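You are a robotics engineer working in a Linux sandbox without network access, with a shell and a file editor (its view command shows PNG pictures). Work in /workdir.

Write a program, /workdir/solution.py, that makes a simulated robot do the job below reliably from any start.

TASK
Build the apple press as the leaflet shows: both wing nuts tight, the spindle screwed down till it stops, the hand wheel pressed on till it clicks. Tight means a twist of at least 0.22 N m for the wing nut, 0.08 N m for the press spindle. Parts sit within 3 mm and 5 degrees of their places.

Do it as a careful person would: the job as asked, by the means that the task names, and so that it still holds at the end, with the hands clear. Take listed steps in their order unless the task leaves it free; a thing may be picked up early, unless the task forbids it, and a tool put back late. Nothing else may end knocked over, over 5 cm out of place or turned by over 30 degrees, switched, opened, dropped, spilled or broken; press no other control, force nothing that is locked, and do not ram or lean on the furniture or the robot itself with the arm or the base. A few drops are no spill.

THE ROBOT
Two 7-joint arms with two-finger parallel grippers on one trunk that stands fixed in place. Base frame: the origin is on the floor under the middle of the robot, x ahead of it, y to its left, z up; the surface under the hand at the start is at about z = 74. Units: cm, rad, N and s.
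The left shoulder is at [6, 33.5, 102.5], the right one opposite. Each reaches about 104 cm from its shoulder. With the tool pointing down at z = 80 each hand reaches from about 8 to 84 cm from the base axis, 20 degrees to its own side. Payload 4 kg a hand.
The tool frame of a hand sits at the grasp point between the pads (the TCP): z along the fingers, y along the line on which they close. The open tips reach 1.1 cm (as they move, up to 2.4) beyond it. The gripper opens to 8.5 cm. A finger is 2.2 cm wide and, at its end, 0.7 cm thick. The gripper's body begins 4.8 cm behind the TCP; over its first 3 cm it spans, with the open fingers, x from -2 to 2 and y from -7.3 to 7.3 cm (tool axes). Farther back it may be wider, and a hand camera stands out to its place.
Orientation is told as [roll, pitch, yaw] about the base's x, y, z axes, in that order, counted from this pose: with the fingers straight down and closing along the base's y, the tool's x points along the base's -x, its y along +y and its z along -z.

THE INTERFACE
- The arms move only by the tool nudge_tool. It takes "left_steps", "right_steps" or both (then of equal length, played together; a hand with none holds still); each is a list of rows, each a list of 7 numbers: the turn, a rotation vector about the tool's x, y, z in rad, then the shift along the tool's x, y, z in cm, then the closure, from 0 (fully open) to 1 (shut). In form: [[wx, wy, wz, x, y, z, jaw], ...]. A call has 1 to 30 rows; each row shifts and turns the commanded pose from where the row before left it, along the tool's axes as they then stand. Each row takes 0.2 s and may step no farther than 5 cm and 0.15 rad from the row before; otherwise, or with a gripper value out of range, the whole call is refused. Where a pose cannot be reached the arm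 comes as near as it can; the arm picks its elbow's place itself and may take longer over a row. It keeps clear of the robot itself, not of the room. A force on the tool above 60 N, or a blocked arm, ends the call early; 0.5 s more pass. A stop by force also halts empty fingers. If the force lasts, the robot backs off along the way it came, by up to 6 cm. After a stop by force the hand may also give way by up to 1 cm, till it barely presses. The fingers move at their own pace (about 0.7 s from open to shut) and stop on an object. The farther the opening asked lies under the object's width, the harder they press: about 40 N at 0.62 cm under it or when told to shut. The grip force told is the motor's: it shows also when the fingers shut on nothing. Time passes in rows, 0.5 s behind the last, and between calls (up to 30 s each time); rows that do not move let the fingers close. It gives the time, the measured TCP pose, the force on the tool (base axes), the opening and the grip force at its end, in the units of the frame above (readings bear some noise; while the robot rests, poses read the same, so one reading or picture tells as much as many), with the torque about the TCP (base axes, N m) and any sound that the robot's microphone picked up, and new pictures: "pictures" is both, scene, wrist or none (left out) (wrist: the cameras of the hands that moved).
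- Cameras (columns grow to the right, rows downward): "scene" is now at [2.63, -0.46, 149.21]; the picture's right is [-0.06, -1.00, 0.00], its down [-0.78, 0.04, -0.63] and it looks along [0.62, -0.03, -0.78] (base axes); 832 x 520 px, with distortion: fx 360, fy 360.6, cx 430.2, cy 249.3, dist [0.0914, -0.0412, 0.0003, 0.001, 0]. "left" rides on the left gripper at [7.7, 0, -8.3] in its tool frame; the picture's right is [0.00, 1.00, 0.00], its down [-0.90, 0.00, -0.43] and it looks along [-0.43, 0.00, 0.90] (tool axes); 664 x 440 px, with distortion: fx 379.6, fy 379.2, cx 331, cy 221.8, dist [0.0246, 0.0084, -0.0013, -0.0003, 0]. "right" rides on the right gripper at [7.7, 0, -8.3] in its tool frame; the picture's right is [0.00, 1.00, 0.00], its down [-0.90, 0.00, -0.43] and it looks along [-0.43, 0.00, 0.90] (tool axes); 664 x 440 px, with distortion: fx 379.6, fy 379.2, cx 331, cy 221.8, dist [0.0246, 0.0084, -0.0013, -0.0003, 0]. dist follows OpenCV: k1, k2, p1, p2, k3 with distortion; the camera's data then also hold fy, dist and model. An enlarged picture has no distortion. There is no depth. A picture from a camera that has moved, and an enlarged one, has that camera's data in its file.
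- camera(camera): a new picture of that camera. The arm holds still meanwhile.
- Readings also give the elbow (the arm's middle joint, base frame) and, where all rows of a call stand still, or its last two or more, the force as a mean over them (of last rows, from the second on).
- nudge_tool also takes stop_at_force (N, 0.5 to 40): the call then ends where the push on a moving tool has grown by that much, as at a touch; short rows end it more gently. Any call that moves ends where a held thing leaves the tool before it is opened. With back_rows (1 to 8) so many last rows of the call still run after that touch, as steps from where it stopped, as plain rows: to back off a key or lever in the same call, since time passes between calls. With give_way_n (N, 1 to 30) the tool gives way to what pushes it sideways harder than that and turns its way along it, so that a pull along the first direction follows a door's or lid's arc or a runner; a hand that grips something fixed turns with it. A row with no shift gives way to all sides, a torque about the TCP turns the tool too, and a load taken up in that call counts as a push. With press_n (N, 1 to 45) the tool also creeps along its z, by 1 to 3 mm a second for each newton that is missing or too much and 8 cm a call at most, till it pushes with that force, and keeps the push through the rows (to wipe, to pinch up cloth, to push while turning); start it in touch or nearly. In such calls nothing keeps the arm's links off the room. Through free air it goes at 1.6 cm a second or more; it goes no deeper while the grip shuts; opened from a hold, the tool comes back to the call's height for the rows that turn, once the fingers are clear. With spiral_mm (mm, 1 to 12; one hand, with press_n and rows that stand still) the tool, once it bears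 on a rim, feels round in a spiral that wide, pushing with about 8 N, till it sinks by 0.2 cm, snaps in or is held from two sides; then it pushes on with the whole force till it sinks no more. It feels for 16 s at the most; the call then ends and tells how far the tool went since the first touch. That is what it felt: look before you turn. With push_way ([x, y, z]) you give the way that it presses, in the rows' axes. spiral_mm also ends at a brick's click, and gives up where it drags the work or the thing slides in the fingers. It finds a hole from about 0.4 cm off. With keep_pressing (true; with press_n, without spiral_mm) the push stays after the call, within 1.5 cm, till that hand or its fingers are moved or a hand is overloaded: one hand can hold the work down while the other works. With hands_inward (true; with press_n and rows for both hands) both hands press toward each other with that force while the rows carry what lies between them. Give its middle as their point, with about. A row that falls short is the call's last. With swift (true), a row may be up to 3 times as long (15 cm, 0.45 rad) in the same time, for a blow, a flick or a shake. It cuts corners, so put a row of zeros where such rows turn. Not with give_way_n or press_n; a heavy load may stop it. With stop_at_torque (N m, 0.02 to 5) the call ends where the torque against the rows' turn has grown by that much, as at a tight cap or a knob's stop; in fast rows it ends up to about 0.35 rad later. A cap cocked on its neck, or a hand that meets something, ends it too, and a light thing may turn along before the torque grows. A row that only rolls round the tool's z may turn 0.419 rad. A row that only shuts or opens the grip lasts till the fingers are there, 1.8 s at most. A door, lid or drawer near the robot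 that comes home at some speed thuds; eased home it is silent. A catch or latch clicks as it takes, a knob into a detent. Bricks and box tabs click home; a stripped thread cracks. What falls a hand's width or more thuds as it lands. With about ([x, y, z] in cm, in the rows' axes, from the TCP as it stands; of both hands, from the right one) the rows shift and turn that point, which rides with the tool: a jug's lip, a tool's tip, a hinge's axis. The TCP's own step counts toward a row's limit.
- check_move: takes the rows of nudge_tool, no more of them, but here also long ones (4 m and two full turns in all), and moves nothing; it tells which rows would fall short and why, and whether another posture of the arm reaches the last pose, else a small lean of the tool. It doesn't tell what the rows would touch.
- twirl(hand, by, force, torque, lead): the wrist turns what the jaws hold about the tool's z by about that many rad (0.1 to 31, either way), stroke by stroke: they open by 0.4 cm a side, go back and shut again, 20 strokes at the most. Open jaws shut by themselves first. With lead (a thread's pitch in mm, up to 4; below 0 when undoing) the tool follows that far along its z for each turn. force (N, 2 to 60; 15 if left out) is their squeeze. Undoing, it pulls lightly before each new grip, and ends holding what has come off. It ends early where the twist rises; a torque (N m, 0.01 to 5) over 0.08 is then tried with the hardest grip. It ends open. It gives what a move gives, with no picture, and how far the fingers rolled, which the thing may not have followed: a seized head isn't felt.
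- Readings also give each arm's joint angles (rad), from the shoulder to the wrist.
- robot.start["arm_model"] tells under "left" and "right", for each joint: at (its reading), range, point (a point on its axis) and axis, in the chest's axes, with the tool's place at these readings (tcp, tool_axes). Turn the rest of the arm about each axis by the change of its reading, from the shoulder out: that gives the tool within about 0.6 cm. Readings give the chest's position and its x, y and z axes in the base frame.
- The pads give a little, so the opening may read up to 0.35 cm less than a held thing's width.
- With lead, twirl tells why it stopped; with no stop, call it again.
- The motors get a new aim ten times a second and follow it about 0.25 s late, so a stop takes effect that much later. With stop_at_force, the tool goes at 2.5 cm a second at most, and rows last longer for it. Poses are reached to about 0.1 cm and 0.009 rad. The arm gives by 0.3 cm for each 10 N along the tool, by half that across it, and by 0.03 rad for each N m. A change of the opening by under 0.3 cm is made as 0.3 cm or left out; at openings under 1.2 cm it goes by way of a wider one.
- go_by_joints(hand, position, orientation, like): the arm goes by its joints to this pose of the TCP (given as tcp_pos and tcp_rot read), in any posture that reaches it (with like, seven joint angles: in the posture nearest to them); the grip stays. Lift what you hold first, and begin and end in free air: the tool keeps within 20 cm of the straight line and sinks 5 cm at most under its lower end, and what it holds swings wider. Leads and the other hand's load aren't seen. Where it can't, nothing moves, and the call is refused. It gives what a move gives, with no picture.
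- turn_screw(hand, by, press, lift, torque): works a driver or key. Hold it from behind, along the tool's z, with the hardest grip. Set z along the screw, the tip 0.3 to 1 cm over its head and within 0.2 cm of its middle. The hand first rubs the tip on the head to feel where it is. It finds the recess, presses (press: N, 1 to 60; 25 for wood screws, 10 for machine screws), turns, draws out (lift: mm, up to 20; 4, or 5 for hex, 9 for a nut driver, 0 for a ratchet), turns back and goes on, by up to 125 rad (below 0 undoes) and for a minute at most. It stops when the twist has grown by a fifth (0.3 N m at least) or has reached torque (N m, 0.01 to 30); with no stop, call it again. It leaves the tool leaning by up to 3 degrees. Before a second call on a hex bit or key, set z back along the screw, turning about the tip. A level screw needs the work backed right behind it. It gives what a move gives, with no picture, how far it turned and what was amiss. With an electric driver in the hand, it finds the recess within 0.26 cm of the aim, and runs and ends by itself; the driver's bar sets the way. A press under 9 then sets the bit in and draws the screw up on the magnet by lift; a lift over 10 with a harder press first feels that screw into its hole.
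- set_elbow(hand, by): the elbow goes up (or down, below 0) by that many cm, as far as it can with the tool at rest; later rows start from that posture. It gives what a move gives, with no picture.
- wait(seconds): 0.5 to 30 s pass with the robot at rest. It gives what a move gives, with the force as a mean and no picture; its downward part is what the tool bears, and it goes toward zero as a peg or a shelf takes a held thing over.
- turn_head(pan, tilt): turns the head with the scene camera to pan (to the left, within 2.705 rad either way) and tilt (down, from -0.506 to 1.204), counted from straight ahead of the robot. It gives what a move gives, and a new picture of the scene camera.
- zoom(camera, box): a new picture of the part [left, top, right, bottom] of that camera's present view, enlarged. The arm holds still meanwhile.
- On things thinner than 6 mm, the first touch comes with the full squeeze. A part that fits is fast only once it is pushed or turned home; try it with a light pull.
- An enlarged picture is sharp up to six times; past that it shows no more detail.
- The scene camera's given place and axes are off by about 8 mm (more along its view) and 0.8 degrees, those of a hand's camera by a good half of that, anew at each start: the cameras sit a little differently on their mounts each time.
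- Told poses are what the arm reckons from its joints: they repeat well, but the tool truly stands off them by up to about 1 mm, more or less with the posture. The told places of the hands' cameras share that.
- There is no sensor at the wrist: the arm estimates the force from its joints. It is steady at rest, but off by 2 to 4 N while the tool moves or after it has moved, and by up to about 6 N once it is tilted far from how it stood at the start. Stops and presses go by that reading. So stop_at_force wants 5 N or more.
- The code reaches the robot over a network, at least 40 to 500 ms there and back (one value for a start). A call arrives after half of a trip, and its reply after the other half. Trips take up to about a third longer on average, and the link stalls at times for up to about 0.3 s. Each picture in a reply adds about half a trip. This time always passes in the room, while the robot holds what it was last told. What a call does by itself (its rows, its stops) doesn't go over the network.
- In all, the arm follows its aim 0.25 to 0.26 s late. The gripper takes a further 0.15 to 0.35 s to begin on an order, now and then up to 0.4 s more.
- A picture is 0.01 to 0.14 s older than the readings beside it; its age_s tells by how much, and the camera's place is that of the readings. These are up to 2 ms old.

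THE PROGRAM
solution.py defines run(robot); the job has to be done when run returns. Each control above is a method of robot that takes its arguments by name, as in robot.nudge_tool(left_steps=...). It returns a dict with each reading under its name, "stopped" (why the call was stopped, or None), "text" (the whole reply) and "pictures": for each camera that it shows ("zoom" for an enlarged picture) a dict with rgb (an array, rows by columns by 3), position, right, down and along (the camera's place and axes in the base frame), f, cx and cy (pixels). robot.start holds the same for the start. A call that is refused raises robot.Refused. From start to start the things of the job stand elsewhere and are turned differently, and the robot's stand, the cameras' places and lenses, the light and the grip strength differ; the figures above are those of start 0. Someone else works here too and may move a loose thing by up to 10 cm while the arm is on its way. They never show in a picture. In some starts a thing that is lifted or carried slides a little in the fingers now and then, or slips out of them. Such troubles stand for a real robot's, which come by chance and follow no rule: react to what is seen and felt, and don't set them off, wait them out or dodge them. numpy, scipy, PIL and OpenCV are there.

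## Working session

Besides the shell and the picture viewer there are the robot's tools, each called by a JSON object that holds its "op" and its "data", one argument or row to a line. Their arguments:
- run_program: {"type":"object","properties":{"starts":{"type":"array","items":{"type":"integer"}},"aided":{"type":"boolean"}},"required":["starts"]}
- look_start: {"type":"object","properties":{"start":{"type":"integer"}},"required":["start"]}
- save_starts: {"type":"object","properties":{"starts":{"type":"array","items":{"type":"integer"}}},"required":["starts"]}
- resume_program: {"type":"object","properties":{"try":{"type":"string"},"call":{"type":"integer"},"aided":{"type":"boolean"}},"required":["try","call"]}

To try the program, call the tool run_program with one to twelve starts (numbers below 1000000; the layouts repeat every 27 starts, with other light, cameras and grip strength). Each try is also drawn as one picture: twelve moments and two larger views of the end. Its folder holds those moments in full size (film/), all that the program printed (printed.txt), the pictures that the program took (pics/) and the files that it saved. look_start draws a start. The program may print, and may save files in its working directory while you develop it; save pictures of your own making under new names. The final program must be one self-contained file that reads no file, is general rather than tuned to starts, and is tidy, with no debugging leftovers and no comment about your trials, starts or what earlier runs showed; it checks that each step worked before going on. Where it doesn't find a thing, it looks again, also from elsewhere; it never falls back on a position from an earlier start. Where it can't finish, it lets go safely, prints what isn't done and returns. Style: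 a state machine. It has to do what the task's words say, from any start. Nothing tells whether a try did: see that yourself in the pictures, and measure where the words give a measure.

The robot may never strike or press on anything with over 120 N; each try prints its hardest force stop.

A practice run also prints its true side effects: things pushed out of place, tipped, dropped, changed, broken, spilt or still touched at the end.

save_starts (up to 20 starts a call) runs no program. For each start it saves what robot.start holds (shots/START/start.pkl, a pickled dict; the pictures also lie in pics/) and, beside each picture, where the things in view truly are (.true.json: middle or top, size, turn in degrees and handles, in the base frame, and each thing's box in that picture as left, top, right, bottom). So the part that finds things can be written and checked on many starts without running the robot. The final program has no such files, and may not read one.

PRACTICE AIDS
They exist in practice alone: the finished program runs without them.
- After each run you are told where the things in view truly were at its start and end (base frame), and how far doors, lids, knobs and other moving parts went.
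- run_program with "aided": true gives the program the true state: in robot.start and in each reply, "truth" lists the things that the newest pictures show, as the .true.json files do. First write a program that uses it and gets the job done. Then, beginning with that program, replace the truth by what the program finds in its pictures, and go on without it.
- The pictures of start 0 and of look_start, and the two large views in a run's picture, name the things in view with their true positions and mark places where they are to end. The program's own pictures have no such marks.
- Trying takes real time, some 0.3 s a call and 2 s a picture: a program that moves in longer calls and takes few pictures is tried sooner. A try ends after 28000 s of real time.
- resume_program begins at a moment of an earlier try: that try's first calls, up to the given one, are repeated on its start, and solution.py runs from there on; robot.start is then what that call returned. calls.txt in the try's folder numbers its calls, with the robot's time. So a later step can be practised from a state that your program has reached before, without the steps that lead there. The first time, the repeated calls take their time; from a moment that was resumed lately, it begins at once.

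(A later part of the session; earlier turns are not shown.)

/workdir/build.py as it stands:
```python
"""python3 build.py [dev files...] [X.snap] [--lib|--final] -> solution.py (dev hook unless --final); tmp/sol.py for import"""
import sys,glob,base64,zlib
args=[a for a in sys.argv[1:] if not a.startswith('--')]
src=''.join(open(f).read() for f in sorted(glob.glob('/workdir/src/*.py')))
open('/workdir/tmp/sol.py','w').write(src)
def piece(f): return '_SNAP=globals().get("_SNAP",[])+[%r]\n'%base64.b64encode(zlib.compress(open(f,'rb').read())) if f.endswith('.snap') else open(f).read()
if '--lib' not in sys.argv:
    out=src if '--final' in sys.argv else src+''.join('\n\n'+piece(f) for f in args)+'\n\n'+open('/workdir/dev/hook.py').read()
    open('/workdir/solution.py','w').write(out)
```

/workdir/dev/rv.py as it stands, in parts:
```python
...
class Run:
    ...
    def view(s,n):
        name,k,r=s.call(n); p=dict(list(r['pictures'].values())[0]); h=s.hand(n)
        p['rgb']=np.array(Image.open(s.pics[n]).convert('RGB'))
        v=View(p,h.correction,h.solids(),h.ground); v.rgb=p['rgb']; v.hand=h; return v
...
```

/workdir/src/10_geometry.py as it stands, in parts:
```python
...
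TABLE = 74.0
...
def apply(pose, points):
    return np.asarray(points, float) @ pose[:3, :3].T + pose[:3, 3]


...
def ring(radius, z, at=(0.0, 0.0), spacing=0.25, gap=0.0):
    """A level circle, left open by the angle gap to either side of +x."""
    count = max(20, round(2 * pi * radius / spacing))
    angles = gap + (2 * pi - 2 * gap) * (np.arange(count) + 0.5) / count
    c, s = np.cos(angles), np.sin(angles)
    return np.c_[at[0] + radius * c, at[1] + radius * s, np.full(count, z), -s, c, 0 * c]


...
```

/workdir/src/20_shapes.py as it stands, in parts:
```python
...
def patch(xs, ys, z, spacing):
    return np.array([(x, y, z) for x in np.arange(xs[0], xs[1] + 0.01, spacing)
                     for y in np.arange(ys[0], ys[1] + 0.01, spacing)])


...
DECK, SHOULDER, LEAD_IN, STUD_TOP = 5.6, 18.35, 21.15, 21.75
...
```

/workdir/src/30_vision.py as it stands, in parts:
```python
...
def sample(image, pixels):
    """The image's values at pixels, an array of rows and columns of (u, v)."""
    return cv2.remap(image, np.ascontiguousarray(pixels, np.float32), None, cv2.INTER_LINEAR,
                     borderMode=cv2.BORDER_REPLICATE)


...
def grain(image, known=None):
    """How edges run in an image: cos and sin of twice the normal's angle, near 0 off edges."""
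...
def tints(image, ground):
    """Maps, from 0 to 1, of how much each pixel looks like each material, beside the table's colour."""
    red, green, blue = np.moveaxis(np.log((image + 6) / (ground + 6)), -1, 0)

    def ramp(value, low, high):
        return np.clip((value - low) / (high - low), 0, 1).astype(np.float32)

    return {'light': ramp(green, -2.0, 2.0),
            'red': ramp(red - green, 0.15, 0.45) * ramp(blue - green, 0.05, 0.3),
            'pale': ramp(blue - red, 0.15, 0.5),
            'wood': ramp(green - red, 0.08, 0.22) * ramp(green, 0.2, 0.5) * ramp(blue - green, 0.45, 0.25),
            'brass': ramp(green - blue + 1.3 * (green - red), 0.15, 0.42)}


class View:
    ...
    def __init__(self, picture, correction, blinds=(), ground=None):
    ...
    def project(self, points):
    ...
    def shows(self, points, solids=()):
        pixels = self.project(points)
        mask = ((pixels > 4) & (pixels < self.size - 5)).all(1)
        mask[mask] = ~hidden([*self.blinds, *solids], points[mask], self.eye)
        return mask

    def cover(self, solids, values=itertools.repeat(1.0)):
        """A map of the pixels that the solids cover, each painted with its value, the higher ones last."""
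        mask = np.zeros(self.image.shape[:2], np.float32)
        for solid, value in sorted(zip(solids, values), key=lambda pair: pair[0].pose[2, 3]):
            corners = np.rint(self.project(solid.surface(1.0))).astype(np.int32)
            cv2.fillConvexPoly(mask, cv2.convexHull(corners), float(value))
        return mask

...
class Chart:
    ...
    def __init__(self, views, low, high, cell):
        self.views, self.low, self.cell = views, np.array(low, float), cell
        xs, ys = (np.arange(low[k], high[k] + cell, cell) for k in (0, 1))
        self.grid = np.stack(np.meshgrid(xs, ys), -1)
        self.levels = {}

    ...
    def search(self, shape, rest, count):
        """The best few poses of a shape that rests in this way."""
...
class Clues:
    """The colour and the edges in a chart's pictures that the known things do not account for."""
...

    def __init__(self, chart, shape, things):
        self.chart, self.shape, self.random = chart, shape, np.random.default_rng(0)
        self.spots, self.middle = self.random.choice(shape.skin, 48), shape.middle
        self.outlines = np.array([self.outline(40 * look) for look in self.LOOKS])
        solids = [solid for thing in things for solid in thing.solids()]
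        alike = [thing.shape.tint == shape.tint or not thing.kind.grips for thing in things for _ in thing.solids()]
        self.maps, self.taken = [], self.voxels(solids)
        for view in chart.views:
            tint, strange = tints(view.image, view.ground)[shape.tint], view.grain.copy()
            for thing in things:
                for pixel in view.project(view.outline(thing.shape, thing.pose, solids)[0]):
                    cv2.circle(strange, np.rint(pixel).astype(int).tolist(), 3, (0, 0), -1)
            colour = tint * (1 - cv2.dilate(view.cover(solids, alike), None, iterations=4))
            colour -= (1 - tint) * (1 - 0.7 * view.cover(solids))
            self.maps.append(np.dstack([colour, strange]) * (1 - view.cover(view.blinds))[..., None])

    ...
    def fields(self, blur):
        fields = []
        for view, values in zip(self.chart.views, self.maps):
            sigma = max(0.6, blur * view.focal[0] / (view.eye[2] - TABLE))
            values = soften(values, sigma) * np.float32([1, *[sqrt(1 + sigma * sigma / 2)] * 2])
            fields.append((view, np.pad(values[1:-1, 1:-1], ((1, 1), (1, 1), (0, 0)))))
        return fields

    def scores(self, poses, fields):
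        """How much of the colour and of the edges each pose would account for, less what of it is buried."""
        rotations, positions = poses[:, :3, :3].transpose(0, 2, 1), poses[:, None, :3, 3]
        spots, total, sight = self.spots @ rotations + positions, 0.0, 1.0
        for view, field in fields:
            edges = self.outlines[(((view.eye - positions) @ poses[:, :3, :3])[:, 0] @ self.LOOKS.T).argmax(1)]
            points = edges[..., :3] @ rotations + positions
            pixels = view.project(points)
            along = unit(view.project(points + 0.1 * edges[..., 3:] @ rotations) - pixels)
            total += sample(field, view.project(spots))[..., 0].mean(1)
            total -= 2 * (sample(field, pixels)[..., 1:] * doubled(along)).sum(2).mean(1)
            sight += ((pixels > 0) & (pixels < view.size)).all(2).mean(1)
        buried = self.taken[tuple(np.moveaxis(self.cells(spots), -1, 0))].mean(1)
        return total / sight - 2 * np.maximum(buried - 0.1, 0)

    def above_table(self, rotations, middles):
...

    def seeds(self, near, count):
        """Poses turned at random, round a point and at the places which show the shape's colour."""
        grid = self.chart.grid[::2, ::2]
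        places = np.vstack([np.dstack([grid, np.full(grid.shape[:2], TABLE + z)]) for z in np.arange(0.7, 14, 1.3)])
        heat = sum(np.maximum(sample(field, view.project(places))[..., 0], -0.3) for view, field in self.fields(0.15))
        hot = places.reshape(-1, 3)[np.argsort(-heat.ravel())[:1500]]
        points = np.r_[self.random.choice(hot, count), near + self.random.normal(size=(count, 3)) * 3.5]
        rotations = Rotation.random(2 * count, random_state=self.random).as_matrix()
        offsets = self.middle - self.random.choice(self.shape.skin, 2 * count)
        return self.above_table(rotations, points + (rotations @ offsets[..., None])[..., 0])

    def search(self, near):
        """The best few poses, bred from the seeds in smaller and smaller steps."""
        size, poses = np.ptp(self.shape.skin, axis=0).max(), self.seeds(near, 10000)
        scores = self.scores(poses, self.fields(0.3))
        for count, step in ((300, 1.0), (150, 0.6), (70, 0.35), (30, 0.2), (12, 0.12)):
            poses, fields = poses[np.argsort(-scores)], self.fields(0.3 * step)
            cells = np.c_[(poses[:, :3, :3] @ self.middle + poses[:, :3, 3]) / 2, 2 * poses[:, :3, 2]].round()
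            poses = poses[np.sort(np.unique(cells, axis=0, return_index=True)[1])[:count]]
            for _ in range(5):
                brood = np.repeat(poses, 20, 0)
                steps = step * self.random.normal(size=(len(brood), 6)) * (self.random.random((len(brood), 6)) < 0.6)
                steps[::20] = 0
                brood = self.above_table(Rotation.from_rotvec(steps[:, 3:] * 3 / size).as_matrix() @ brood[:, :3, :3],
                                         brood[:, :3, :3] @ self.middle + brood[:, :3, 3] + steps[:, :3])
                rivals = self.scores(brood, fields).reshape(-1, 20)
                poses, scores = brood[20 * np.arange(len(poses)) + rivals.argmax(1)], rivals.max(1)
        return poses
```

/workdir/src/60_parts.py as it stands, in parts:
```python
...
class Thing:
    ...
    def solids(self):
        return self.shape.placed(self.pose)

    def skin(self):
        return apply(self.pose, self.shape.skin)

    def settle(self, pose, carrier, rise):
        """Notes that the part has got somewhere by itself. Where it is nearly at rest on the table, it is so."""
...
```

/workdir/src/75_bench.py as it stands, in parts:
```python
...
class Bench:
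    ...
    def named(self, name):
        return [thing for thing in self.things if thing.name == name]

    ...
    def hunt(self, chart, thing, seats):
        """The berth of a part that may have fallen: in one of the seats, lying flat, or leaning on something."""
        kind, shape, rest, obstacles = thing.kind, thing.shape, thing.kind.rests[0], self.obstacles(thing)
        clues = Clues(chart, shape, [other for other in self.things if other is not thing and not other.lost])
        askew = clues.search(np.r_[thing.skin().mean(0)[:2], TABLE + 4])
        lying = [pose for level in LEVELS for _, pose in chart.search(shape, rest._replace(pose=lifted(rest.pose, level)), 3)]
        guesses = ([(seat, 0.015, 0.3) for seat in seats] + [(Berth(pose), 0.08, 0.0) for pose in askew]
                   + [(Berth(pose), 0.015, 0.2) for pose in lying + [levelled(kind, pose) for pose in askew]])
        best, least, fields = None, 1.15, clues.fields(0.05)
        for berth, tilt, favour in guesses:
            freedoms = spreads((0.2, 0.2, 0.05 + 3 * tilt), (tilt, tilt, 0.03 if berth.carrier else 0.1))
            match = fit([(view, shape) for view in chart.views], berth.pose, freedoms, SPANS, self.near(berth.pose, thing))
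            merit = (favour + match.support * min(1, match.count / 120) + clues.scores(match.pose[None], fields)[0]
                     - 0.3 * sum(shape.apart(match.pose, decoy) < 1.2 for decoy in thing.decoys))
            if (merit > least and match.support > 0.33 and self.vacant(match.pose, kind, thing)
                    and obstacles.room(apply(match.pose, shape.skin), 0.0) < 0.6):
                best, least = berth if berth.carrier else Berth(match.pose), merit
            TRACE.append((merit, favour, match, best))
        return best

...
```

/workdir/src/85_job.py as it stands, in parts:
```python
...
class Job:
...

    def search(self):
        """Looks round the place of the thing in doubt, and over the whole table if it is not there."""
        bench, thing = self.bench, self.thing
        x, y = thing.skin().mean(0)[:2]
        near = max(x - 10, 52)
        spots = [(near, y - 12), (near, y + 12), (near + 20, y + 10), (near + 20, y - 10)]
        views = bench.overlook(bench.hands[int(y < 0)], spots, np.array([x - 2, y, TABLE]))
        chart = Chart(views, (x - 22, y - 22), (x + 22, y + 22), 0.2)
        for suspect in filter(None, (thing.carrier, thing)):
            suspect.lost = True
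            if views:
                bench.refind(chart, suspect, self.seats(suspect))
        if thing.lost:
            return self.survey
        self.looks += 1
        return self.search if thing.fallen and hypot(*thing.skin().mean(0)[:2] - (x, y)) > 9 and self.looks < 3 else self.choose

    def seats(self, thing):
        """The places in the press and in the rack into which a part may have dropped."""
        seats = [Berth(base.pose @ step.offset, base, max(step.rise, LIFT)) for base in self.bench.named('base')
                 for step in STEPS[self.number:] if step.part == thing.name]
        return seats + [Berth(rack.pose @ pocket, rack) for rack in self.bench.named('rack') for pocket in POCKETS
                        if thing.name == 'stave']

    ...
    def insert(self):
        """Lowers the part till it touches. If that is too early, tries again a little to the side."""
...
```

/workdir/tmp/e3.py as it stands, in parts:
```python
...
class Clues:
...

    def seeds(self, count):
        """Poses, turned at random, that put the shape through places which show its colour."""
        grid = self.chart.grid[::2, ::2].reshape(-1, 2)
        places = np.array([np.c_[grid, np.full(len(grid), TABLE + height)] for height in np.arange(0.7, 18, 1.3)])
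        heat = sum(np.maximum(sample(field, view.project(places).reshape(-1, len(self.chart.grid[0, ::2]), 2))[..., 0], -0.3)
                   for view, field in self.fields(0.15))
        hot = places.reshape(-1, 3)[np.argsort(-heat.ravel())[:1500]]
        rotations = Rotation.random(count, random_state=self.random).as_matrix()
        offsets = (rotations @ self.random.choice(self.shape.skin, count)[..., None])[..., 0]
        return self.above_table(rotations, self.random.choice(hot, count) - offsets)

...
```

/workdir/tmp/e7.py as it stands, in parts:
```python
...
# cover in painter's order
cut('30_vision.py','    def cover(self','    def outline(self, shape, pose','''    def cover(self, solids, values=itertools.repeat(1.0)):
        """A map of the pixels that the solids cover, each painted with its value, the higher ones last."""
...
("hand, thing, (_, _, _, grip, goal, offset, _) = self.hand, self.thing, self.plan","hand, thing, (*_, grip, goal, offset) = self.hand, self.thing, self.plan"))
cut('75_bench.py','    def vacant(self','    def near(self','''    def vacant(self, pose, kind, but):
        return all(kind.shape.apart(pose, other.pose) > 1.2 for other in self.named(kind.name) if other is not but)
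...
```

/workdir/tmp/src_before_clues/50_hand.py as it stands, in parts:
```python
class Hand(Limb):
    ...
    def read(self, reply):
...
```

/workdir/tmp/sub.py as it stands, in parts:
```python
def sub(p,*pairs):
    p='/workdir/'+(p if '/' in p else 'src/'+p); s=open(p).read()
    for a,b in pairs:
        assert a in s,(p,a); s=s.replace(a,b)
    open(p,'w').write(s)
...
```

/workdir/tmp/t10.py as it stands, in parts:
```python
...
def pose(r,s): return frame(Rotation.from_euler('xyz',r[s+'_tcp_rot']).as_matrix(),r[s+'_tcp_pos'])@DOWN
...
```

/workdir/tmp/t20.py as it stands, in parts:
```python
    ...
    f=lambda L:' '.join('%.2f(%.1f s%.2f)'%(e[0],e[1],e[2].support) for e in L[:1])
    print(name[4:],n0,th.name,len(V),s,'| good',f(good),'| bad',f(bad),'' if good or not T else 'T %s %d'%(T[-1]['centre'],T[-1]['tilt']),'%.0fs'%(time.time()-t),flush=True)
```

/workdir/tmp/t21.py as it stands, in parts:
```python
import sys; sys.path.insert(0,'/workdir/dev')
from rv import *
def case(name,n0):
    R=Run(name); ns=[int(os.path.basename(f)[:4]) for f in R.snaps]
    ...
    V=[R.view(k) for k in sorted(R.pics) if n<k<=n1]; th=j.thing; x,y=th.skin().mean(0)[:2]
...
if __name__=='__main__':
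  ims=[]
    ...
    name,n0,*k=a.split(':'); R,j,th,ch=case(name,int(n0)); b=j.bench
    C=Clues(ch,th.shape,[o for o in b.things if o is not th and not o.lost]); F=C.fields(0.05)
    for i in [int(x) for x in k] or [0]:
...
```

```bash
cd /workdir && cat dev/hook.py dev/inj.py
```

```text
# ---- dev hook (not part of the final program)
import pickle as _pk, traceback as _tb, time as _tm, os as _os, base64 as _b64, zlib as _zl, types as _ty
_LOG=open('log.txt','w'); _REC=[]; _STATE={'clock':0,'n':0,'truth':None,'stop':None}; _os.makedirs('dbg',exist_ok=True)
_G=globals()
def note(*a):
    with np.printoptions(precision=3,suppress=True,linewidth=200):
        print('[%d %.0f]'%(_STATE['n'],_STATE['clock']),*[('%.3f'%x if isinstance(x,float) else x) for x in a],file=_LOG,flush=True)
class _Proxy:
    def __init__(s,r): s._r=r; s.start=r.start; s.Refused=r.Refused
    def __getattr__(s,name):
        f=getattr(s._r,name)
        def call(**k):
            _STATE['n']+=1
            if len(_REC)>_G.get('_MOST',1500): raise RuntimeError('too many calls')
            try: r=f(**k)
            except s.Refused as e:
                _REC.append((name,k,('refused',str(e)))); note('REFUSED',name,e); raise
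            _STATE['clock']=r.get('clock',_STATE['clock']); _STATE['truth']=r.get('truth',_STATE['truth'])
            q=dict(r); q['pictures']={c:{**p,'rgb':None} for c,p in r.get('pictures',{}).items()}
            _REC.append((name,k,q))
            extra=[l for l in r['text'].split('\n') if l and not l.startswith(('clock','left_','right_','chest','head pan','every row','truth','picture','hardest press','stops so far')) and 'joints allow' not in l]
            if r['stopped'] or (extra and name not in('zoom','camera')):
                h='left' if 'left_steps' in k or k.get('hand')=='left' else 'right'
                note('  <%s>'%name,'|'.join(extra).replace('the force on the tool changed by as much as was asked','FORCE').replace("; the commanded pose now lies on the row's line, as far along as the tool got",'')[:300],'F',np.array(r.get(h+'_contact_force',0)),'T',np.array(r.get(h+'_torque',0)))
            return r
        return call
def _named():
    d={}
    for k,kind in KINDS.items():
        d[id(kind)]=('kind',k); d[id(kind.shape)]=('shape',k)
        for i,r in enumerate(kind.rests): d[id(r)]=('rest',k,i)
    for i,s in enumerate(STEPS): d[id(s)]=('step',i)
    return d
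def _freeze(o,memo,named):
    if id(o) in named: return ('@named',named[id(o)])
    if isinstance(o,_Proxy): return ('@robot',)
    if isinstance(o,_ty.MethodType): return ('@method',_freeze(o.__self__,memo,named),o.__name__)
    if isinstance(o,tuple) and hasattr(o,'_fields'): return ('@nt',type(o).__name__,{k:_freeze(v,memo,named) for k,v in o._asdict().items()})
    if type(o) in (list,tuple,set): return ('@'+type(o).__name__,[_freeze(v,memo,named) for v in o])
    if isinstance(o,dict): return ('@dict',type(o).__name__,[(_freeze(k,memo,named),_freeze(v,memo,named)) for k,v in o.items()])
    if isinstance(o,Exception): return ('@trouble',str(o),_freeze(getattr(o,'doubt',None),memo,named))
    if _G.get(type(o).__name__) is type(o) and hasattr(o,'__dict__'):
        if type(o).__name__ in('View','Chart'): return None
        if id(o) not in memo: memo[id(o)]=None; memo[id(o)]=(type(o).__name__,{k:_freeze(v,memo,named) for k,v in o.__dict__.items()})
        return ('@obj',id(o))
    return o
def _thaw(f,memo,live,robot):
    if not isinstance(f,tuple): return f
    t=lambda x:_thaw(x,memo,live,robot); k=f[0]
    if k=='@named':
        n=f[1]; return STEPS[n[1]] if n[0]=='step' else KINDS[n[1]] if n[0]=='kind' else KINDS[n[1]].shape if n[0]=='shape' else KINDS[n[1]].rests[n[2]]
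    if k=='@robot': return robot
    if k=='@trouble': return Trouble(f[1],t(f[2]))
    if k=='@method': return getattr(t(f[1]),f[2])
    if k=='@nt':
        c=_G[f[1]]; return c(**{**dict.fromkeys(c._fields),**{a:t(b) for a,b in f[2].items() if a in c._fields}})
    if k in('@list','@tuple','@set'): return {'@list':list,'@tuple':tuple,'@set':set}[k](t(v) for v in f[1])
    if k=='@dict': return (dict if f[1]=='dict' else _G[f[1]])({t(a):t(b) for a,b in f[2]})
    if f[1] not in live:
        c,d=memo[f[1]]; live[f[1]]=o=object.__new__(_G[c]); o.__dict__.update({a:t(b) for a,b in d.items()})
    return live[f[1]]
_vinit=View.__init__
def _view_init(s,picture,*a,**k): _vinit(s,picture,*a,**k); s.rgb=picture['rgb']; s.n=_STATE['n']
View.__init__=_view_init
def _delta(a,b): return 'd',(b[:3,3]-a[:3,3]),'deg',np.degrees(turn_between(a,b)).round(1)
_match=Bench.match
def _dev_match(s,views,thing,freedoms,pose=None):
    m=_match(s,views,thing,freedoms,pose); note('   match',thing.name,'sup %.2f n %d'%(m.support,m.count),*_delta(thing.pose if pose is None else pose,m.pose))
    for v in views:
        if not hasattr(v,'dbg'): v.dbg=v.rgb.copy(); v.best={}
        if v.best.get(id(thing),-1)>m.support: continue
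        if id(thing) in v.best: v.dbg=v.rgb.copy()
        v.best[id(thing)]=m.support
        for u in v.project(v.outline(thing.shape,m.pose,s.solids(thing))[0]): cv2.circle(v.dbg,(int(u[0]*16),int(u[1]*16)),12,(0,255,255) if not thing.built and thing.name!='base' else (0,255,0),-1,cv2.LINE_AA,4)
        cv2.imwrite('dbg/%04d.jpg'%v.n,v.dbg[...,::-1])
    return m
Bench.match=_dev_match
_find=Bench.find
def _dev_find(s,chart,kind,*a,**k):
    t=_find(s,chart,kind,*a,**k); note('   find',kind.name,None if t is None else (t[:3,3],round(np.degrees(yaw_of(t))),t[2,:3])); return t
Bench.find=_dev_find
_hunt=Bench.hunt
def _dev_hunt(s,chart,thing,seats):
    b=_hunt(s,chart,thing,seats); t=b and b.pose
    if t is None: note('   hunt',thing.name,None); return t
    c=apply(t,(thing.shape.skin.min(0)+thing.shape.skin.max(0))/2); q=_STATE['truth'] and min(_STATE['truth'],key=lambda q:np.linalg.norm(q['centre']-c))
    note('   hunt',thing.name,c,'tilt %.0f'%np.degrees(acos(min(1,t[2,2]))),*(('truth',q['name'],q['centre']-c,'tilt',q['tilt']) if q else ()),"SEAT" if b.carrier else ""); return b
Bench.hunt=_dev_hunt
_swing=Hand.swing
def _dev_swing(s,pose): d=s.drift(); r=_swing(s,pose); note('   swing',s.side,'drift %.2f -> %.2f'%(d,s.drift()),r); return r
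Hand.swing=_dev_swing
def _lean(T): return round(np.degrees(acos(min(1,-T[2,2]))))
_twist=Hand.twist
def _dev_twist(s): t=_twist(s); note('     twist',float(t),'F',s.force,'sq',s.squeeze,'q6 %.2f q7 %.2f'%(s.joints[5],s.wound())); return t
Hand.twist=_dev_twist
def _wrap_state(name):
    f=getattr(Job,name)
    def g(s):
        memo={}; top=_freeze(s,memo,_named()); _pk.dump((top,memo,_STATE['n'],name),open('dbg/%04d_%s.snap'%(_STATE['n'],name),'wb'))
        p=getattr(s,'plan',None); t=_tm.process_time()
        if name=='approach': note('== PLAN',getattr(s,'number',None),p.thing.name,p.thing.pose[:3,3],p.hand.side,'w %.1f cost %.1f'%(p.grip.width,p.cost),'lean',_lean(p.thing.pose@p.grip.tool),_lean(p.goal.anchor.pose@p.offset@p.grip.tool),'' if p.goal.final else 'STAGE')
        if name in('search','survey','recover','finish'): note('>>',name)
        if _STATE['stop'] and _STATE['stop'](s,name): note('dev stop'); return None
        nominal=p and p.thing.pose
        try: r=f(s)
        except Trouble as e: note('!! TROUBLE in',name,':',e); raise
        extra=()
        if p and name=='grasp': extra=('gap',p.hand.gap,'sq',p.hand.squeeze,'F',p.hand.force)
        if p and name=='insert': extra=_delta(p.goal.anchor.pose@p.offset,p.thing.pose)
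        if name.startswith('reach'): extra=(s.hand.side,'lean',_lean(s.hand.aim))
        if name.startswith(('turn','press')): extra=(s.strokes,'at',apply(inverse(s.bench.named('base')[0].pose),s.thing.pose[:3,3]))
        if p and name=='inspect' and _STATE['truth']:
            c=apply(p.thing.pose,(p.thing.shape.skin.min(0)+p.thing.shape.skin.max(0))/2); q=min(_STATE['truth'],key=lambda q:np.linalg.norm(q['centre']-c)); note('   truth',q['name'],q['centre']-c,q['yaw'],'tilt',q['tilt'],q['foot_top_z'])
        if extra or _tm.process_time()-t>8: note('  ',name,*extra,'cpu %.0f'%(_tm.process_time()-t))
        return r
    g.__name__=name; setattr(Job,name,g)
for _n in ('prepare','survey','choose','approach','grasp','carry','align','insert','reach_nut','turn_nut','reach_spindle','turn_spindle','press_wheel','advance','release','inspect','search','recover','check','finish'):
    if hasattr(Job,_n): _wrap_state(_n)
if '_STOP' in _G: _STATE['stop']=_STOP
_run=run
def run(robot):
    try:
        P=_Proxy(robot)
        if '_SNAP' in _G:
            cands=[]
            for z in _SNAP:
                top,memo,n,name=_pk.loads(_zl.decompress(_b64.b64decode(z))); job=_thaw(top,memo,{},P); job.state=getattr(job,name)
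                cands.append((sum(np.linalg.norm(h.pose[:3,3]-robot.start[h.side+'_tcp_pos']) for h in job.bench.hands if h.side+'_tcp_pos' in robot.start),n,job))
            e,_STATE['n'],job=min(cands,key=lambda c:c[0]); note('resume, off',e)
            _G.get('_resume',lambda j:j.run())(job)
        else: _run(P)
    except Exception as e: note(_tb.format_exc() if not isinstance(e,Trouble) else 'END'); print('DEV CRASH',repr(e)[:200])
    finally:
        note('cpu',_tm.process_time()); st=dict(robot.start); st['pictures']={}
        _pk.dump((st,_REC),open('rec.pkl','wb'))
# dev: drops parts on purpose, skips the screwing
import random as _rnd
_RATE={'stave':0.4,'cup':0.6,'pan':0.5,'hoop':0.5,'plate':0.6,'beam':0.5,'nut':0.5,'spindle':0.6,'wheel':0.6}
_carry=Job.carry
def carry(s):
    if not hasattr(_rnd,'_dropped'): _rnd._dropped=set(); _rnd.seed(str(s.robot.start['left_tcp_pos'])+str(s.bench.things[0].pose[:3,3].round(2)))
    h=s.hand
    if s.number not in _rnd._dropped and s.plan.goal is not s.way_back:
        _rnd._dropped.add(s.number)
        st=s.bench.route(h,lifted(s.seat(),s.plan.goal.rise))
        if st and _rnd.random()<_RATE[s.thing.name]:
            P=[p for q in st for p in q]; z0=h.aim[2,3]-s.way_back.rise
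            lo=next((i for i,p in enumerate(P) if p[2,3]>z0+6),0); k=lo if _rnd.random()<0.4 else _rnd.randint(lo,max(lo,len(P)-4))
            if k>0: h.follow(P[:k])
            o=h.opening; h.opening=min(8.5,h.gap+1.2); h.follow(P[k:k+2]+[P[k:k+2][-1]]*2); h.open_to(o)
            note('## DROP',s.thing.name,s.thing.skin().mean(0),'gap',h.gap)
            if not h.holds(): raise Trouble('dropped')
    return _carry(s)
Job.carry=carry
def reach_nut(s): return s.advance
def reach_spindle(s): return s.advance
Job.reach_nut=reach_nut; Job.reach_spindle=reach_spindle
_STOP=lambda s,name: name=='insert' and s.thing.name=='wheel' and s.plan.goal.final
_MOST=1100
```

```bash
cd /workdir && python3 build.py --lib && cat > tmp/t22.py <<'E'
import sys; sys.path.insert(0,'/workdir/dev'); sys.path.insert(0,'/workdir/tmp')
from t21 import *
np.set_printoptions(precision=2,suppress=True,linewidth=200)
for a in sys.argv[1:]:
    name,n0=a.split(':'); R,j,th,ch=case(name,int(n0)); b=j.bench
    base=b.named('base')[0]; S=b.solids(th)
    sets={'deck':apply(base.pose,patch((-7,7),(8.5,11),DECK,0.7)),'side':apply(base.pose,[(-8.85,y,z) for y in range(-10,11) for z in (2.5,3.5,4.5) if abs(y)>4]),
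          'grate':apply(base.pose,patch((-2.5,2.5),(-2.5,2.5),DECK+2.05,0.5)),'gutter':apply(base.pose,ring(7,DECK+0.6)[:,:3]),
          'stave':np.vstack([apply(s.pose,[(x,y,z) for x in(-.47,.47) for y in (-.6,.6) for z in (3,5,7)]+[(0,y,z) for y in (-1.32,1.32) for z in (3,5,7)]) for s in b.named('stave') if s is not th])}
    out=[]
    for k,P in sets.items():
        vals=[]
        for v in ch.views:
            m=v.shows(P,S)
            if m.any(): vals.append(np.log((sample(v.image,v.project(P[m])[None])[0]+6)/(v.ground+6)))
        if vals:
            r,g,bl=np.vstack(vals).T; q=lambda x:np.percentile(x,[15,50,85])
            out.append('%-6s g %s g-r %s b-g %s'%(k,q(g),q(g-r),q(bl-g)))
    print(a,ch.views[0].ground); print('\n'.join(out))
E
python3 tmp/t22.py 022_start14:204 022_start17:303 022_start19:386 022_start22:211 021_start13:223
```

```text
022_start14:204 [152.64  93.18  57.64]
deck   g [-0.04  0.41  0.7 ] g-r [0.05 0.15 0.26] b-g [-0.11 -0.05  0.01]
side   g [-0.01  0.24  0.49] g-r [-0.07  0.08  0.15] b-g [-0.07 -0.04  0.01]
grate  g [0.78 0.88 0.92] g-r [0.37 0.39 0.42] b-g [0.3  0.34 0.35]
gutter g [-0.62 -0.36  0.68] g-r [0.21 0.26 0.36] b-g [0.08 0.17 0.3 ]
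stave  g [-0.47  0.    0.44] g-r [-0.11  0.02  0.17] b-g [-0.34 -0.15 -0.02]
022_start17:303 [131.69  81.98  52.83]
deck   g [0.22 0.51 0.74] g-r [0.11 0.2  0.28] b-g [-0.06 -0.02  0.03]
side   g [0.32 0.6  0.74] g-r [0.15 0.23 0.29] b-g [-0.05  0.    0.06]
grate  g [0.78 0.85 0.94] g-r [0.39 0.41 0.42] b-g [0.31 0.35 0.36]
gutter g [-0.63 -0.29  0.4 ] g-r [0.25 0.28 0.34] b-g [0.12 0.2  0.27]
stave  g [-0.61 -0.12  0.21] g-r [-0.12  0.    0.13] b-g [-0.36 -0.16 -0.  ]
022_start19:386 [125.62  77.61  45.51]
deck   g [0.56 0.8  0.88] g-r [0.16 0.25 0.28] b-g [0.02 0.08 0.14]
side   g [0.27 0.46 0.61] g-r [-0.01  0.07  0.17] b-g [0.   0.04 0.11]
grate  g [0.62 0.81 0.92] g-r [0.28 0.33 0.36] b-g [0.25 0.3  0.35]
gutter g [-0.66 -0.19  0.44] g-r [0.21 0.26 0.31] b-g [0.11 0.23 0.31]
stave  g [-0.36  0.06  0.5 ] g-r [-0.07  0.03  0.17] b-g [-0.28 -0.09  0.07]
022_start22:211 [140.34  89.02  53.62]
deck   g [0.29 0.55 0.69] g-r [0.11 0.19 0.24] b-g [-0.03  0.01  0.06]
side   g [-0.07  0.16  0.4 ] g-r [-0.06  0.05  0.12] b-g [-0.09 -0.04 -0.01]
grate  g [0.6  0.84 0.89] g-r [0.33 0.35 0.36] b-g [0.31 0.35 0.37]
gutter g [-0.63 -0.16  0.48] g-r [0.22 0.26 0.32] b-g [0.12 0.21 0.3 ]
stave  g [-0.43  0.05  0.45] g-r [-0.06  0.08  0.17] b-g [-0.3  -0.09 -0.  ]
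021_start13:223 [132.29  90.11  63.61]
deck   g [0.31 0.54 0.68] g-r [0.11 0.17 0.23] b-g [-0.06 -0.03  0.03]
side   g [0.35 0.55 0.64] g-r [0.16 0.21 0.25] b-g [-0.01  0.05  0.09]
grate  g [0.54 0.65 0.77] g-r [0.29 0.31 0.33] b-g [0.24 0.28 0.3 ]
gutter g [-0.69 -0.38  0.11] g-r [0.23 0.25 0.28] b-g [0.14 0.19 0.22]
stave  g [-0.01  0.41  0.65] g-r [-0.    0.15  0.25] b-g [-0.17 -0.02  0.09]
```

```bash
cd /workdir/tmp && cat sub.py && cat > e8.py <<'E'
from sub import *
sub('30_vision',"""            'pale': ramp(blue - red, 0.15, 0.5),
""","""            'pale': ramp(blue - red, 0.15, 0.5),
            'cool': ramp(blue - green, 0.1, 0.24),
""")
sub('30_vision',"""            tint, strange = tints(view.image, view.ground)[shape.tint], view.grain.copy()
""","""            maps = tints(view.image, view.ground)
            alien = maps['cool'] if shape.tint in ('wood', 'brass') else 1 - maps['cool']
            tint = maps[shape.tint] * np.minimum(2 - 2 * alien, 1)
            strange = view.grain * cv2.dilate(1 - alien, None, iterations=2)[..., None]
""")
sub('30_vision',"""            colour -= (1 - tint) * (1 - 0.7 * view.cover(solids))
""","""            colour -= (1 - tint) * (0.4 + 0.6 * alien) * (1 - 0.7 * view.cover(solids))
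""")
sub('30_vision',"""    def __init__(self, chart, shape, things):
        self.chart, self.shape, self.random = chart, shape, np.random.default_rng(0)
""","""    def __init__(self, chart, shape, things, near):
        self.chart, self.shape, self.near, self.random = chart, shape, near, np.random.default_rng(0)
""")
sub('30_vision',"""        return total / sight - 2 * np.maximum(buried - 0.1, 0)
""","""        nearness = np.exp(-((spots.mean(1) - self.near)[:, :2] ** 2).sum(1) / 12 ** 2)
        return total / sight - 2 * np.maximum(buried - 0.1, 0) + 0.4 * nearness
""")
sub('30_vision',"def seeds(self, near, count):","def seeds(self, count):")
sub('30_vision',"near + self.random.normal(size=(count, 3)) * 3.5]","self.near + self.random.normal(size=(count, 3)) * 3.5]")
sub('30_vision',"def search(self, near):","def search(self):")
sub('30_vision',"self.seeds(near, 10000)","self.seeds(10000)")
sub('75_bench',"""        clues = Clues(chart, shape, [other for other in self.things if other is not thing and not other.lost])
        askew = clues.search(np.r_[thing.skin().mean(0)[:2], TABLE + 4])
""","""        known = [other for other in self.things if other is not thing and not other.lost]
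        clues = Clues(chart, shape, known, np.r_[thing.skin().mean(0)[:2], TABLE + 4])
        askew = clues.search()
""")
E
python3 e8.py; cd ..; python3 build.py --lib
sed -i "s/'| bad',f(bad),/'| bad',f(bad),'d%.0f'%min([hypot(*(q['centre'][:2]-np.array([x,y]))) for q in T] or [99]),/" tmp/t20.py
sed -i "s/if o is not th and not o.lost\]); F/if o is not th and not o.lost],th.pose[:3,3]); F/" tmp/t21.py
cat > tmp/hunt.sh <<'E'
cd /workdir; export OMP_NUM_THREADS=1 OPENBLAS_NUM_THREADS=1
python3 tmp/t20.py 022_start14 022_start17 022_start18 021_start13 021_start2 > tmp/h1.txt 2>&1 &
python3 tmp/t20.py 022_start19 022_start21 022_start22 021_start3 021_start9 > tmp/h2.txt 2>&1; wait; cat tmp/h1.txt tmp/h2.txt | sed 's/start//; s/  */ /g'
E
time bash tmp/hunt.sh
```

```text
def sub(p,*pairs):
    p='/workdir/'+(p if '/' in p else 'src/'+p); s=open(p).read()
    for a,b in pairs:
        assert a in s,(p,a); s=s.replace(a,b)
    open(p,'w').write(s)
def cut(p,start,end,new):
    """replace from start (inclusive) up to end (exclusive; None = EOF)"""
    p='/workdir/'+(p if '/' in p else 'src/'+p); s=open(p).read(); a=s.index(start); b=s.index(end,a+1) if end else len(s)
    open(p,'w').write(s[:a]+new+s[b:])
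14 46 cup 4 rest [ 86.7 -27.2 75.8] tilt 0 err [-0.01 0.06 0. ] t0 | good 2.56(0.2 s0.72) | bad 1.73(0.0 s0.47) d10 6s
14 106 stave 4 askew [70.9 8.3 84.7] tilt 43 err [0.68 1.72 1.38] t0 | good | bad 1.27(0.0 s0.31) d0 T [71.6, 10.0, 86.1] 0 9s
14 164 stave 4 askew [65.2 18.4 84.3] tilt 19 err [18.92 -5.47 -9.9 ] t90 | good 1.29(0.3 s0.60) | bad 1.34(0.0 s0.54) d0 8s
14 204 stave 4 None | good 0.06(0.3 s0.16) | bad 1.12(0.0 s0.31) d1 8s
14 244 stave 4 rest [84.2 12.8 74.4] tilt 90 err [-0.14 0.07 -0.05] t90 | good 2.59(0.2 s0.71) | bad 1.37(0.0 s0.45) d11 9s
14 342 stave 4 None | good -0.13(0.2 s0.05) | bad 1.18(0.2 s0.28) d1 9s
17 45 cup 4 rest [ 90.4 -37.8 75.8] tilt 0 err [-0.02 0.25 0. ] t0 | good 2.74(0.2 s0.64) | bad 2.24(0.0 s0.57) d4 6s
17 245 pan 4 rest [ 71.6 -30.3 75.3] tilt 0 err [0.04 0.05 0. ] t0 | good 3.27(0.2 s0.77) | bad 3.04(0.2 s0.70) d1 12s
17 303 stave 4 askew [72. -1.8 82.4] tilt 75 err [-23.49 14.3 -3.35] t0 | good 1.31(0.3 s0.60) | bad 1.45(0.0 s0.60) d0 9s
17 510 stave 4 SEAT [53. 24.7 79.1] tilt 0 err [-0.16 -0.02 0. ] t1 | good 1.23(0.3 s0.61) | bad 1.20(0.0 s0.44) d0 9s
18 46 cup 4 rest [ 61.3 -10.1 75.8] tilt 0 err [0.01 0.01 0. ] t0 | good 2.84(0.2 s0.72) | bad 1.87(0.0 s0.41) d5 7s
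18 87 pan 4 rest [ 69.4 -18.9 75.3] tilt 0 err [ 0.01 -0.1 0. ] t0 | good 3.37(0.2 s0.87) | bad 3.17(0.2 s0.79) d1 12s
18 128 stave 4 SEAT [58.3 27.1 79.1] tilt 0 err [-0.04 0.06 0. ] t0 | good 1.34(0.3 s0.64) | bad 1.04(0.0 s0.30) d0 10s
18 166 stave 4 SEAT [53.4 26.3 79.1] tilt 0 err [-0.02 0.15 0. ] t1 | good 1.21(0.3 s0.56) | bad 1.14(0.0 s0.52) d0 9s
18 312 stave 4 SEAT [53.4 26.3 79.1] tilt 0 err [-0.02 0.15 0. ] t0 | good 1.15(0.3 s0.60) | bad 1.06(0.0 s0.34) d6 9s
18 353 stave 4 None | good 0.69(0.3 s0.57) | bad 1.08(0.0 s0.35) d4 9s
13 223 stave 4 askew [64.7 11.8 84.9] tilt 139 err [-7.07 17.38 -5.7 ] t15 | good 0.17(0.3 s0.14) | bad 1.58(0.0 s0.41) d1 9s
2 41 cup 4 rest [ 46.9 -47.9 76.3] tilt 85 err [-0.1 -0.05 -0.05] t85 | good 2.08(0.2 s0.62) | bad 1.78(0.0 s0.38) d7 6s
19 103 stave 4 rest [ 74.6 -18.1 74.4] tilt 90 err [-0.12 -0.03 -0.05] t90 | good 1.92(0.2 s0.65) | bad 1.19(0.2 s0.38) d14 9s
19 163 stave 4 rest [66.2 19.6 74.4] tilt 90 err [ 0.19 0.09 -0.05] t90 | good 2.36(0.2 s0.68) | bad 1.25(0.0 s0.36) d8 9s
19 322 stave 4 rest [57.3 15.7 74.4] tilt 90 err [ 0.08 0.03 -0.05] t90 | good 2.35(0.2 s0.58) | bad 1.00(0.0 s0.23) d8 9s
19 386 stave 4 askew [67.7 1.3 82.3] tilt 89 err [ -3.95 -14.96 -7.87] t90 | good | bad 1.28(0.2 s0.37) d2 T [63.7, -13.7, 74.4] 90 8s
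19 428 stave 4 rest [54.7 11.9 74.4] tilt 90 err [ 0.17 -0.02 -0.05] t90 | good 2.56(0.2 s0.73) | bad 1.56(0.0 s0.35) d8 9s
21 45 cup 4 rest [ 56.9 -47. 75.8] tilt 0 err [ 0.05 -0.01 0. ] t0 | good 2.76(0.2 s0.80) | bad 1.81(0.0 s0.46) d3 6s
21 87 pan 4 rest [ 73.2 -19.1 75.3] tilt 0 err [0.1 0.01 0. ] t0 | good 3.29(0.2 s0.84) | bad 3.07(0.2 s0.77) d1 12s
21 185 stave 4 SEAT [53.4 33.8 79.1] tilt 0 err [-0.01 0.11 0. ] t0 | good 1.35(0.3 s0.63) | bad 1.33(0.0 s0.44) d0 9s
21 298 stave 4 SEAT [53.4 33.8 79.1] tilt 0 err [-0.01 0.11 0. ] t0 | good 1.50(0.3 s0.67) | bad 1.49(0.0 s0.47) d0 8s
22 46 cup 4 rest [ 80.4 -41.3 75.8] tilt 0 err [-0.17 0.09 0. ] t0 | good 2.65(0.2 s0.68) | bad 1.83(0.0 s0.46) d6 6s
22 87 pan 4 rest [ 67.4 -23.6 75.3] tilt 0 err [-0.05 0.01 0. ] t0 | good 3.09(0.2 s0.73) | bad 2.88(0.2 s0.65) d1 12s
22 126 stave 4 askew [58. 17.8 77.5] tilt 91 err [ 0.23 0.07 -0.01] t90 | good 1.25(0.0 s0.55) | bad 1.02(0.0 s0.30) d3 10s
22 211 stave 4 askew [72.6 -0.5 82.5] tilt 72 err [-19.8 20.68 -3.13] t29 | good | bad 1.29(0.0 s0.44) d5 T [52.8, 20.2, 79.4] 29 10s
22 330 stave 4 rest [57.3 12.8 74.4] tilt 90 err [-0.09 0.1 -0.05] t90 | good 2.47(0.2 s0.74) | bad 1.56(0.0 s0.39) d5 10s
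22 408 stave 4 askew [65.7 1.7 82.1] tilt 89 err [-0. 0.12 -0.12] t90 | good 1.73(0.0 s0.67) | bad 0.86(0.0 s0.14) d4 9sTraceback (most recent call last):
  File "/workdir/tmp/e8.py", line 2, in <module>
    sub('30_vision',"""            'pale': ramp(blue - red, 0.15, 0.5),
    ~~~^^^^^^^^^^^^^^^^^^^^^^^^^^^^^^^^^^^^^^^^^^^^^^^^^^^^^^^^^^^^^^^^
    ""","""            'pale': ramp(blue - red, 0.15, 0.5),
    ^^^^^^^^^^^^^^^^^^^^^^^^^^^^^^^^^^^^^^^^^^^^^^^^^^^^^^^
                'cool': ramp(blue - green, 0.1, 0.24),
                ^^^^^^^^^^^^^^^^^^^^^^^^^^^^^^^^^^^^^^
    """)
    ^^^^
  File "/workdir/tmp/sub.py", line 2, in sub
    p='/workdir/'+(p if '/' in p else 'src/'+p); s=open(p).read()
                                                   ~~~~^^^
FileNotFoundError: [Errno 2] No such file or directory: '/workdir/src/30_vision'

real	2m39.669s
user	4m44.214s
sys	0m9.409s
```

```bash
cd /workdir/tmp && cat h1.txt h2.txt > h_base.txt && cat > sub.py <<'E'
def _p(p): return '/workdir/'+(p if '/' in p else 'src/'+p+('' if p.endswith('.py') else '.py'))
def sub(p,a,b):
    p=_p(p); s=open(p).read(); assert s.count(a)==1,(p,s.count(a),a); open(p,'w').write(s.replace(a,b))
def cut(p,start,end,new):
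    """replace from start (inclusive) up to end (exclusive; None = EOF)"""
    p=_p(p); s=open(p).read(); a=s.index(start); b=s.index(end,a+1) if end else len(s)
    open(p,'w').write(s[:a]+new+s[b:])
E
python3 e8.py && cd .. && python3 build.py --lib && cat > tmp/hunt.sh <<'E'
cd /workdir; export OMP_NUM_THREADS=1 OPENBLAS_NUM_THREADS=1
python3 tmp/t20.py 022_start14 022_start17 022_start18 021_start13 021_start2 > tmp/h1.txt 2>&1 &
python3 tmp/t20.py 022_start19 022_start21 022_start22 021_start3 021_start9 > tmp/h2.txt 2>&1; wait
cat tmp/h1.txt tmp/h2.txt | python3 -c "
import sys,re,math
out=[]
for l in sys.stdin:
    w=l.split(); m=re.search(r'err \[([^\]]*)\]',l); e=math.hypot(*map(float,m.group(1).split())) if m else -1
    g=re.search(r'good (\S+?)\(',l); b=re.search(r'bad (\S+?)\(',l)
    if len(w)<5 or not b: print(l.strip()); continue
    out.append('%s:%s %s %s %s %s/%s'%(w[0][5:],w[1],w[2][:3],w[4][:4],'ok' if 0<=e<0.6 else 'NONE' if e<0 else 'WRONG',g.group(1) if g else '-',b.group(1)))
print(' | '.join(out))"
E
bash tmp/hunt.sh
```

```text
14:46 cup rest ok 2.67/2.05 | 14:106 sta aske ok 1.97/1.62 | 14:164 sta aske ok 1.85/1.49 | 14:204 sta aske ok 1.70/1.41 | 14:244 sta rest ok 2.95/1.84 | 14:342 sta rest ok 1.86/1.28 | 17:45 cup rest ok 3.02/2.55 | 17:245 pan rest ok 3.62/3.46 | 17:303 sta SEAT ok 1.87/1.54 | 17:510 sta SEAT ok 1.74/1.58 | 18:46 cup rest ok 3.17/2.30 | 18:87 pan rest ok 3.75/3.55 | 18:128 sta SEAT ok 1.87/1.58 | 18:166 sta aske ok 1.82/1.51 | 18:312 sta aske ok 1.57/1.27 | 18:353 sta aske ok 1.66/1.37 | 13:223 sta aske ok 1.77/1.48 | 2:41 cup rest ok 2.08/1.76 | 19:103 sta rest ok 2.30/1.61 | 19:163 sta rest ok 2.81/1.89 | 19:322 sta rest ok 2.78/1.81 | 19:386 sta rest ok 2.21/1.36 | 19:428 sta rest ok 2.99/1.55 | 21:45 cup rest ok 2.99/2.17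 | 21:87 pan rest ok 3.65/3.49 | 21:185 sta aske ok 1.95/1.87 | 21:298 sta aske ok 1.95/1.61 | 22:46 cup rest ok 2.79/2.00 | 22:87 pan rest ok 3.43/3.27 | 22:126 sta aske ok 2.07/1.56 | 22:211 sta aske ok 1.93/1.23 | 22:330 sta rest ok 2.96/1.82 | 22:408 sta aske ok 2.17/1.54
```

```bash
cd /workdir && grep -n "cool\|nearness" src/*.py && cat tmp/h1.txt tmp/h2.txt | grep askew | sed 's/start//; s/  */ /g' | cut -c1-150
```

```text
src/30_vision.py:42:            'cool': ramp(blue - green, 0.1, 0.24),
src/30_vision.py:270:            alien = maps['cool'] if shape.tint in ('wood', 'brass') else 1 - maps['cool']
src/30_vision.py:320:        nearness = np.exp(-((spots.mean(1) - self.near)[:, :2] ** 2).sum(1) / 12 ** 2)
src/30_vision.py:321:        return total / sight - 2 * np.maximum(buried - 0.1, 0) + 0.4 * nearness
14 106 stave 4 askew [71.7 9.9 86.1] tilt 0 err [-0.1 0.09 -0.01] t0 | good 1.97(0.0 s0.63) | bad 1.62(0.0 s0.41) d0 10s
14 164 stave 4 askew [48.7 46.7 79. ] tilt 178 err [-0.09 0.02 0.15] t1 | good 1.85(0.0 s0.61) | bad 1.49(0.0 s0.43) d0 9s
14 204 stave 4 askew [50.9 38.8 79.1] tilt 168 err [-0.14 0.05 0.04] t13 | good 1.70(0.0 s0.63) | bad 1.41(0.0 s0.34) d1 9s
18 166 stave 4 askew [53.5 26.4 79.1] tilt 180 err [-0.06 -0.02 -0.03] t1 | good 1.82(0.0 s0.57) | bad 1.51(0.0 s0.45) d0 10s
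18 312 stave 4 askew [68.9 -3.8 81.5] tilt 93 err [ 0.13 0.18 -0.17] t94 | good 1.57(0.0 s0.58) | bad 1.27(0.0 s0.48) d6 9s
18 353 stave 4 askew [67.7 11.6 82.7] tilt 70 err [-0.01 0.04 0.15] t70 | good 1.66(0.0 s0.65) | bad 1.37(0.0 s0.41) d4 8s
13 223 stave 4 askew [57.7 29.1 79.3] tilt 166 err [-0.1 0.11 -0.11] t15 | good 1.77(0.0 s0.58) | bad 1.48(0.0 s0.45) d1 9s
21 185 stave 4 askew [53.4 33.7 79.1] tilt 178 err [-0.05 0.2 0.03] t0 | good 1.95(0.0 s0.61) | bad 1.87(0.0 s0.53) d0 9s
21 298 stave 4 askew [53.4 33.8 79. ] tilt 179 err [-0.03 0.1 0.08] t0 | good 1.95(0.0 s0.69) | bad 1.61(0.0 s0.37) d0 8s
22 126 stave 4 askew [58.3 17.8 77.5] tilt 90 err [-0.05 0.08 0.05] t90 | good 2.07(0.0 s0.69) | bad 1.56(0.0 s0.42) d3 11s
22 211 stave 4 askew [52.8 20.1 79.4] tilt 151 err [-0. 0.11 -0.02] t29 | good 1.93(0.0 s0.68) | bad 1.23(0.0 s0.34) d5 10s
22 408 stave 4 askew [65.7 1.7 82.1] tilt 89 err [-0. 0.11 -0.12] t90 | good 2.17(0.0 s0.67) | bad 1.54(0.0 s0.37) d4 9s
```

```bash
cd /workdir/tmp && cat > e9.py <<'E'
from sub import *
sub('75_bench',"[(seat, 0.015, 0.3) for seat in seats]","[(seat, 0.015, 0.5) for seat in seats]")
sub('75_bench',"None, 1.15, clues.fields(0.05)","None, 1.45, clues.fields(0.05)")
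sub('75_bench',"match.support > 0.33 and self.vacant","match.support > 0.42 and self.vacant")
E
python3 e9.py && cd .. && python3 build.py --lib && cat > tmp/t23.py <<'E'
"""ghost test: the true part is made known, then one more is hunted"""
import sys; sys.path.insert(0,'/workdir/dev'); sys.path.insert(0,'/workdir/tmp')
from t21 import *
import copy
for a in sys.argv[1:]:
    name,n0=a.split(':'); R,j,th,ch=case('022_start'+name,int(n0)); b=j.bench
    be=b.hunt(ch,th,j.seats(th)); o=copy.copy(th); o.settle(*be); o.lost=False; b.things.append(o); sol.TRACE.clear()
    g=b.hunt(ch,th,j.seats(th)); tr=sorted(sol.TRACE,key=lambda e:-e[0])
    print(a,th.name,'SEAT' if be.carrier else '','ghost',g and g.pose[:3,3].round(0),' '.join('%.2f(%.1f s%.2f)'%(e[0],e[1],e[2].support) for e in tr[:2]),flush=True)
E
export OMP_NUM_THREADS=1 OPENBLAS_NUM_THREADS=1
python3 tmp/t23.py 14:46 14:106 14:164 14:204 14:342 17:245 17:303 18:166 18:312 > tmp/g1.txt 2>&1 & python3 tmp/t23.py 19:386 19:428 21:185 21:298 22:126 22:211 22:408 22:46 18:353 > tmp/g2.txt 2>&1; wait; cat tmp/g1.txt tmp/g2.txt
```

```text
14:46 cup  ghost None 1.72(0.0 s0.50) 1.66(0.0 s0.54)
14:106 stave  ghost None 0.88(0.5 s0.24) 0.87(0.0 s0.30)
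14:164 stave SEAT ghost None 1.25(0.5 s0.70) 1.13(0.5 s0.64)
14:204 stave  ghost None 1.28(0.5 s0.74) 1.23(0.0 s0.29)
14:342 stave  ghost [63. 12. 91.] 1.82(0.0 s0.65) 1.79(0.0 s0.65)
17:245 pan  ghost [ 95. -14.  85.] 1.50(0.0 s0.54) 1.34(0.2 s0.75)
17:303 stave SEAT ghost None 1.19(0.0 s0.31) 1.19(0.0 s0.35)
18:166 stave SEAT ghost None 1.08(0.0 s0.29) 1.06(0.5 s0.61)
18:312 stave  ghost [53. 26. 75.] 1.50(0.5 s0.60) 0.87(0.0 s0.21)
19:386 stave  ghost None 1.18(0.0 s0.61) 1.15(0.2 s0.73)
19:428 stave  ghost None 1.12(0.2 s0.73) 1.04(0.0 s0.33)
21:185 stave SEAT ghost None 1.45(0.0 s0.36) 1.42(0.0 s0.37)
21:298 stave SEAT ghost [58. 38. 75.] 1.86(0.5 s0.51) 1.59(0.0 s0.38)
22:126 stave  ghost None 0.97(0.0 s0.32) 0.95(0.0 s0.27)
22:211 stave  ghost None 1.17(0.0 s0.30) 1.15(0.0 s0.33)
22:408 stave  ghost None 1.10(0.0 s0.43) 0.95(0.0 s0.37)
22:46 cup  ghost None 1.42(0.0 s0.51) 1.41(0.0 s0.48)
18:353 stave  ghost None 1.02(0.2 s0.39) 1.00(0.5 s0.57)
```

```bash
cd /workdir && python3 build.py && OMP_NUM_THREADS=1 timeout 500 python3 dev/offline.py 0 2>&1 | tail -8
```

```text
0 [68. -5.] nu*:R20/20r=8.2 cu:R0/0=0.0 pa:R15/15=0.1 st:R40/40=0.7 st:R12/12=0.5 st:L12/12=0.7 st:R15/15=0.5 st:L15/15=1.0 st:L18/18=0.6 st:L12/12=0.3 st:L12/12=0.3 st:L4/4=0.7 st:L12/12=0.3 ho:L15/15=1.1 pl:L22/22=0.1 be:R28/28=0.9 nu:R24/66=1.7[R0] nu:R24/66=3.7[L4] sp:R58/25=1.0[R22] wh:R22/22=0.9[R8] 21s
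```

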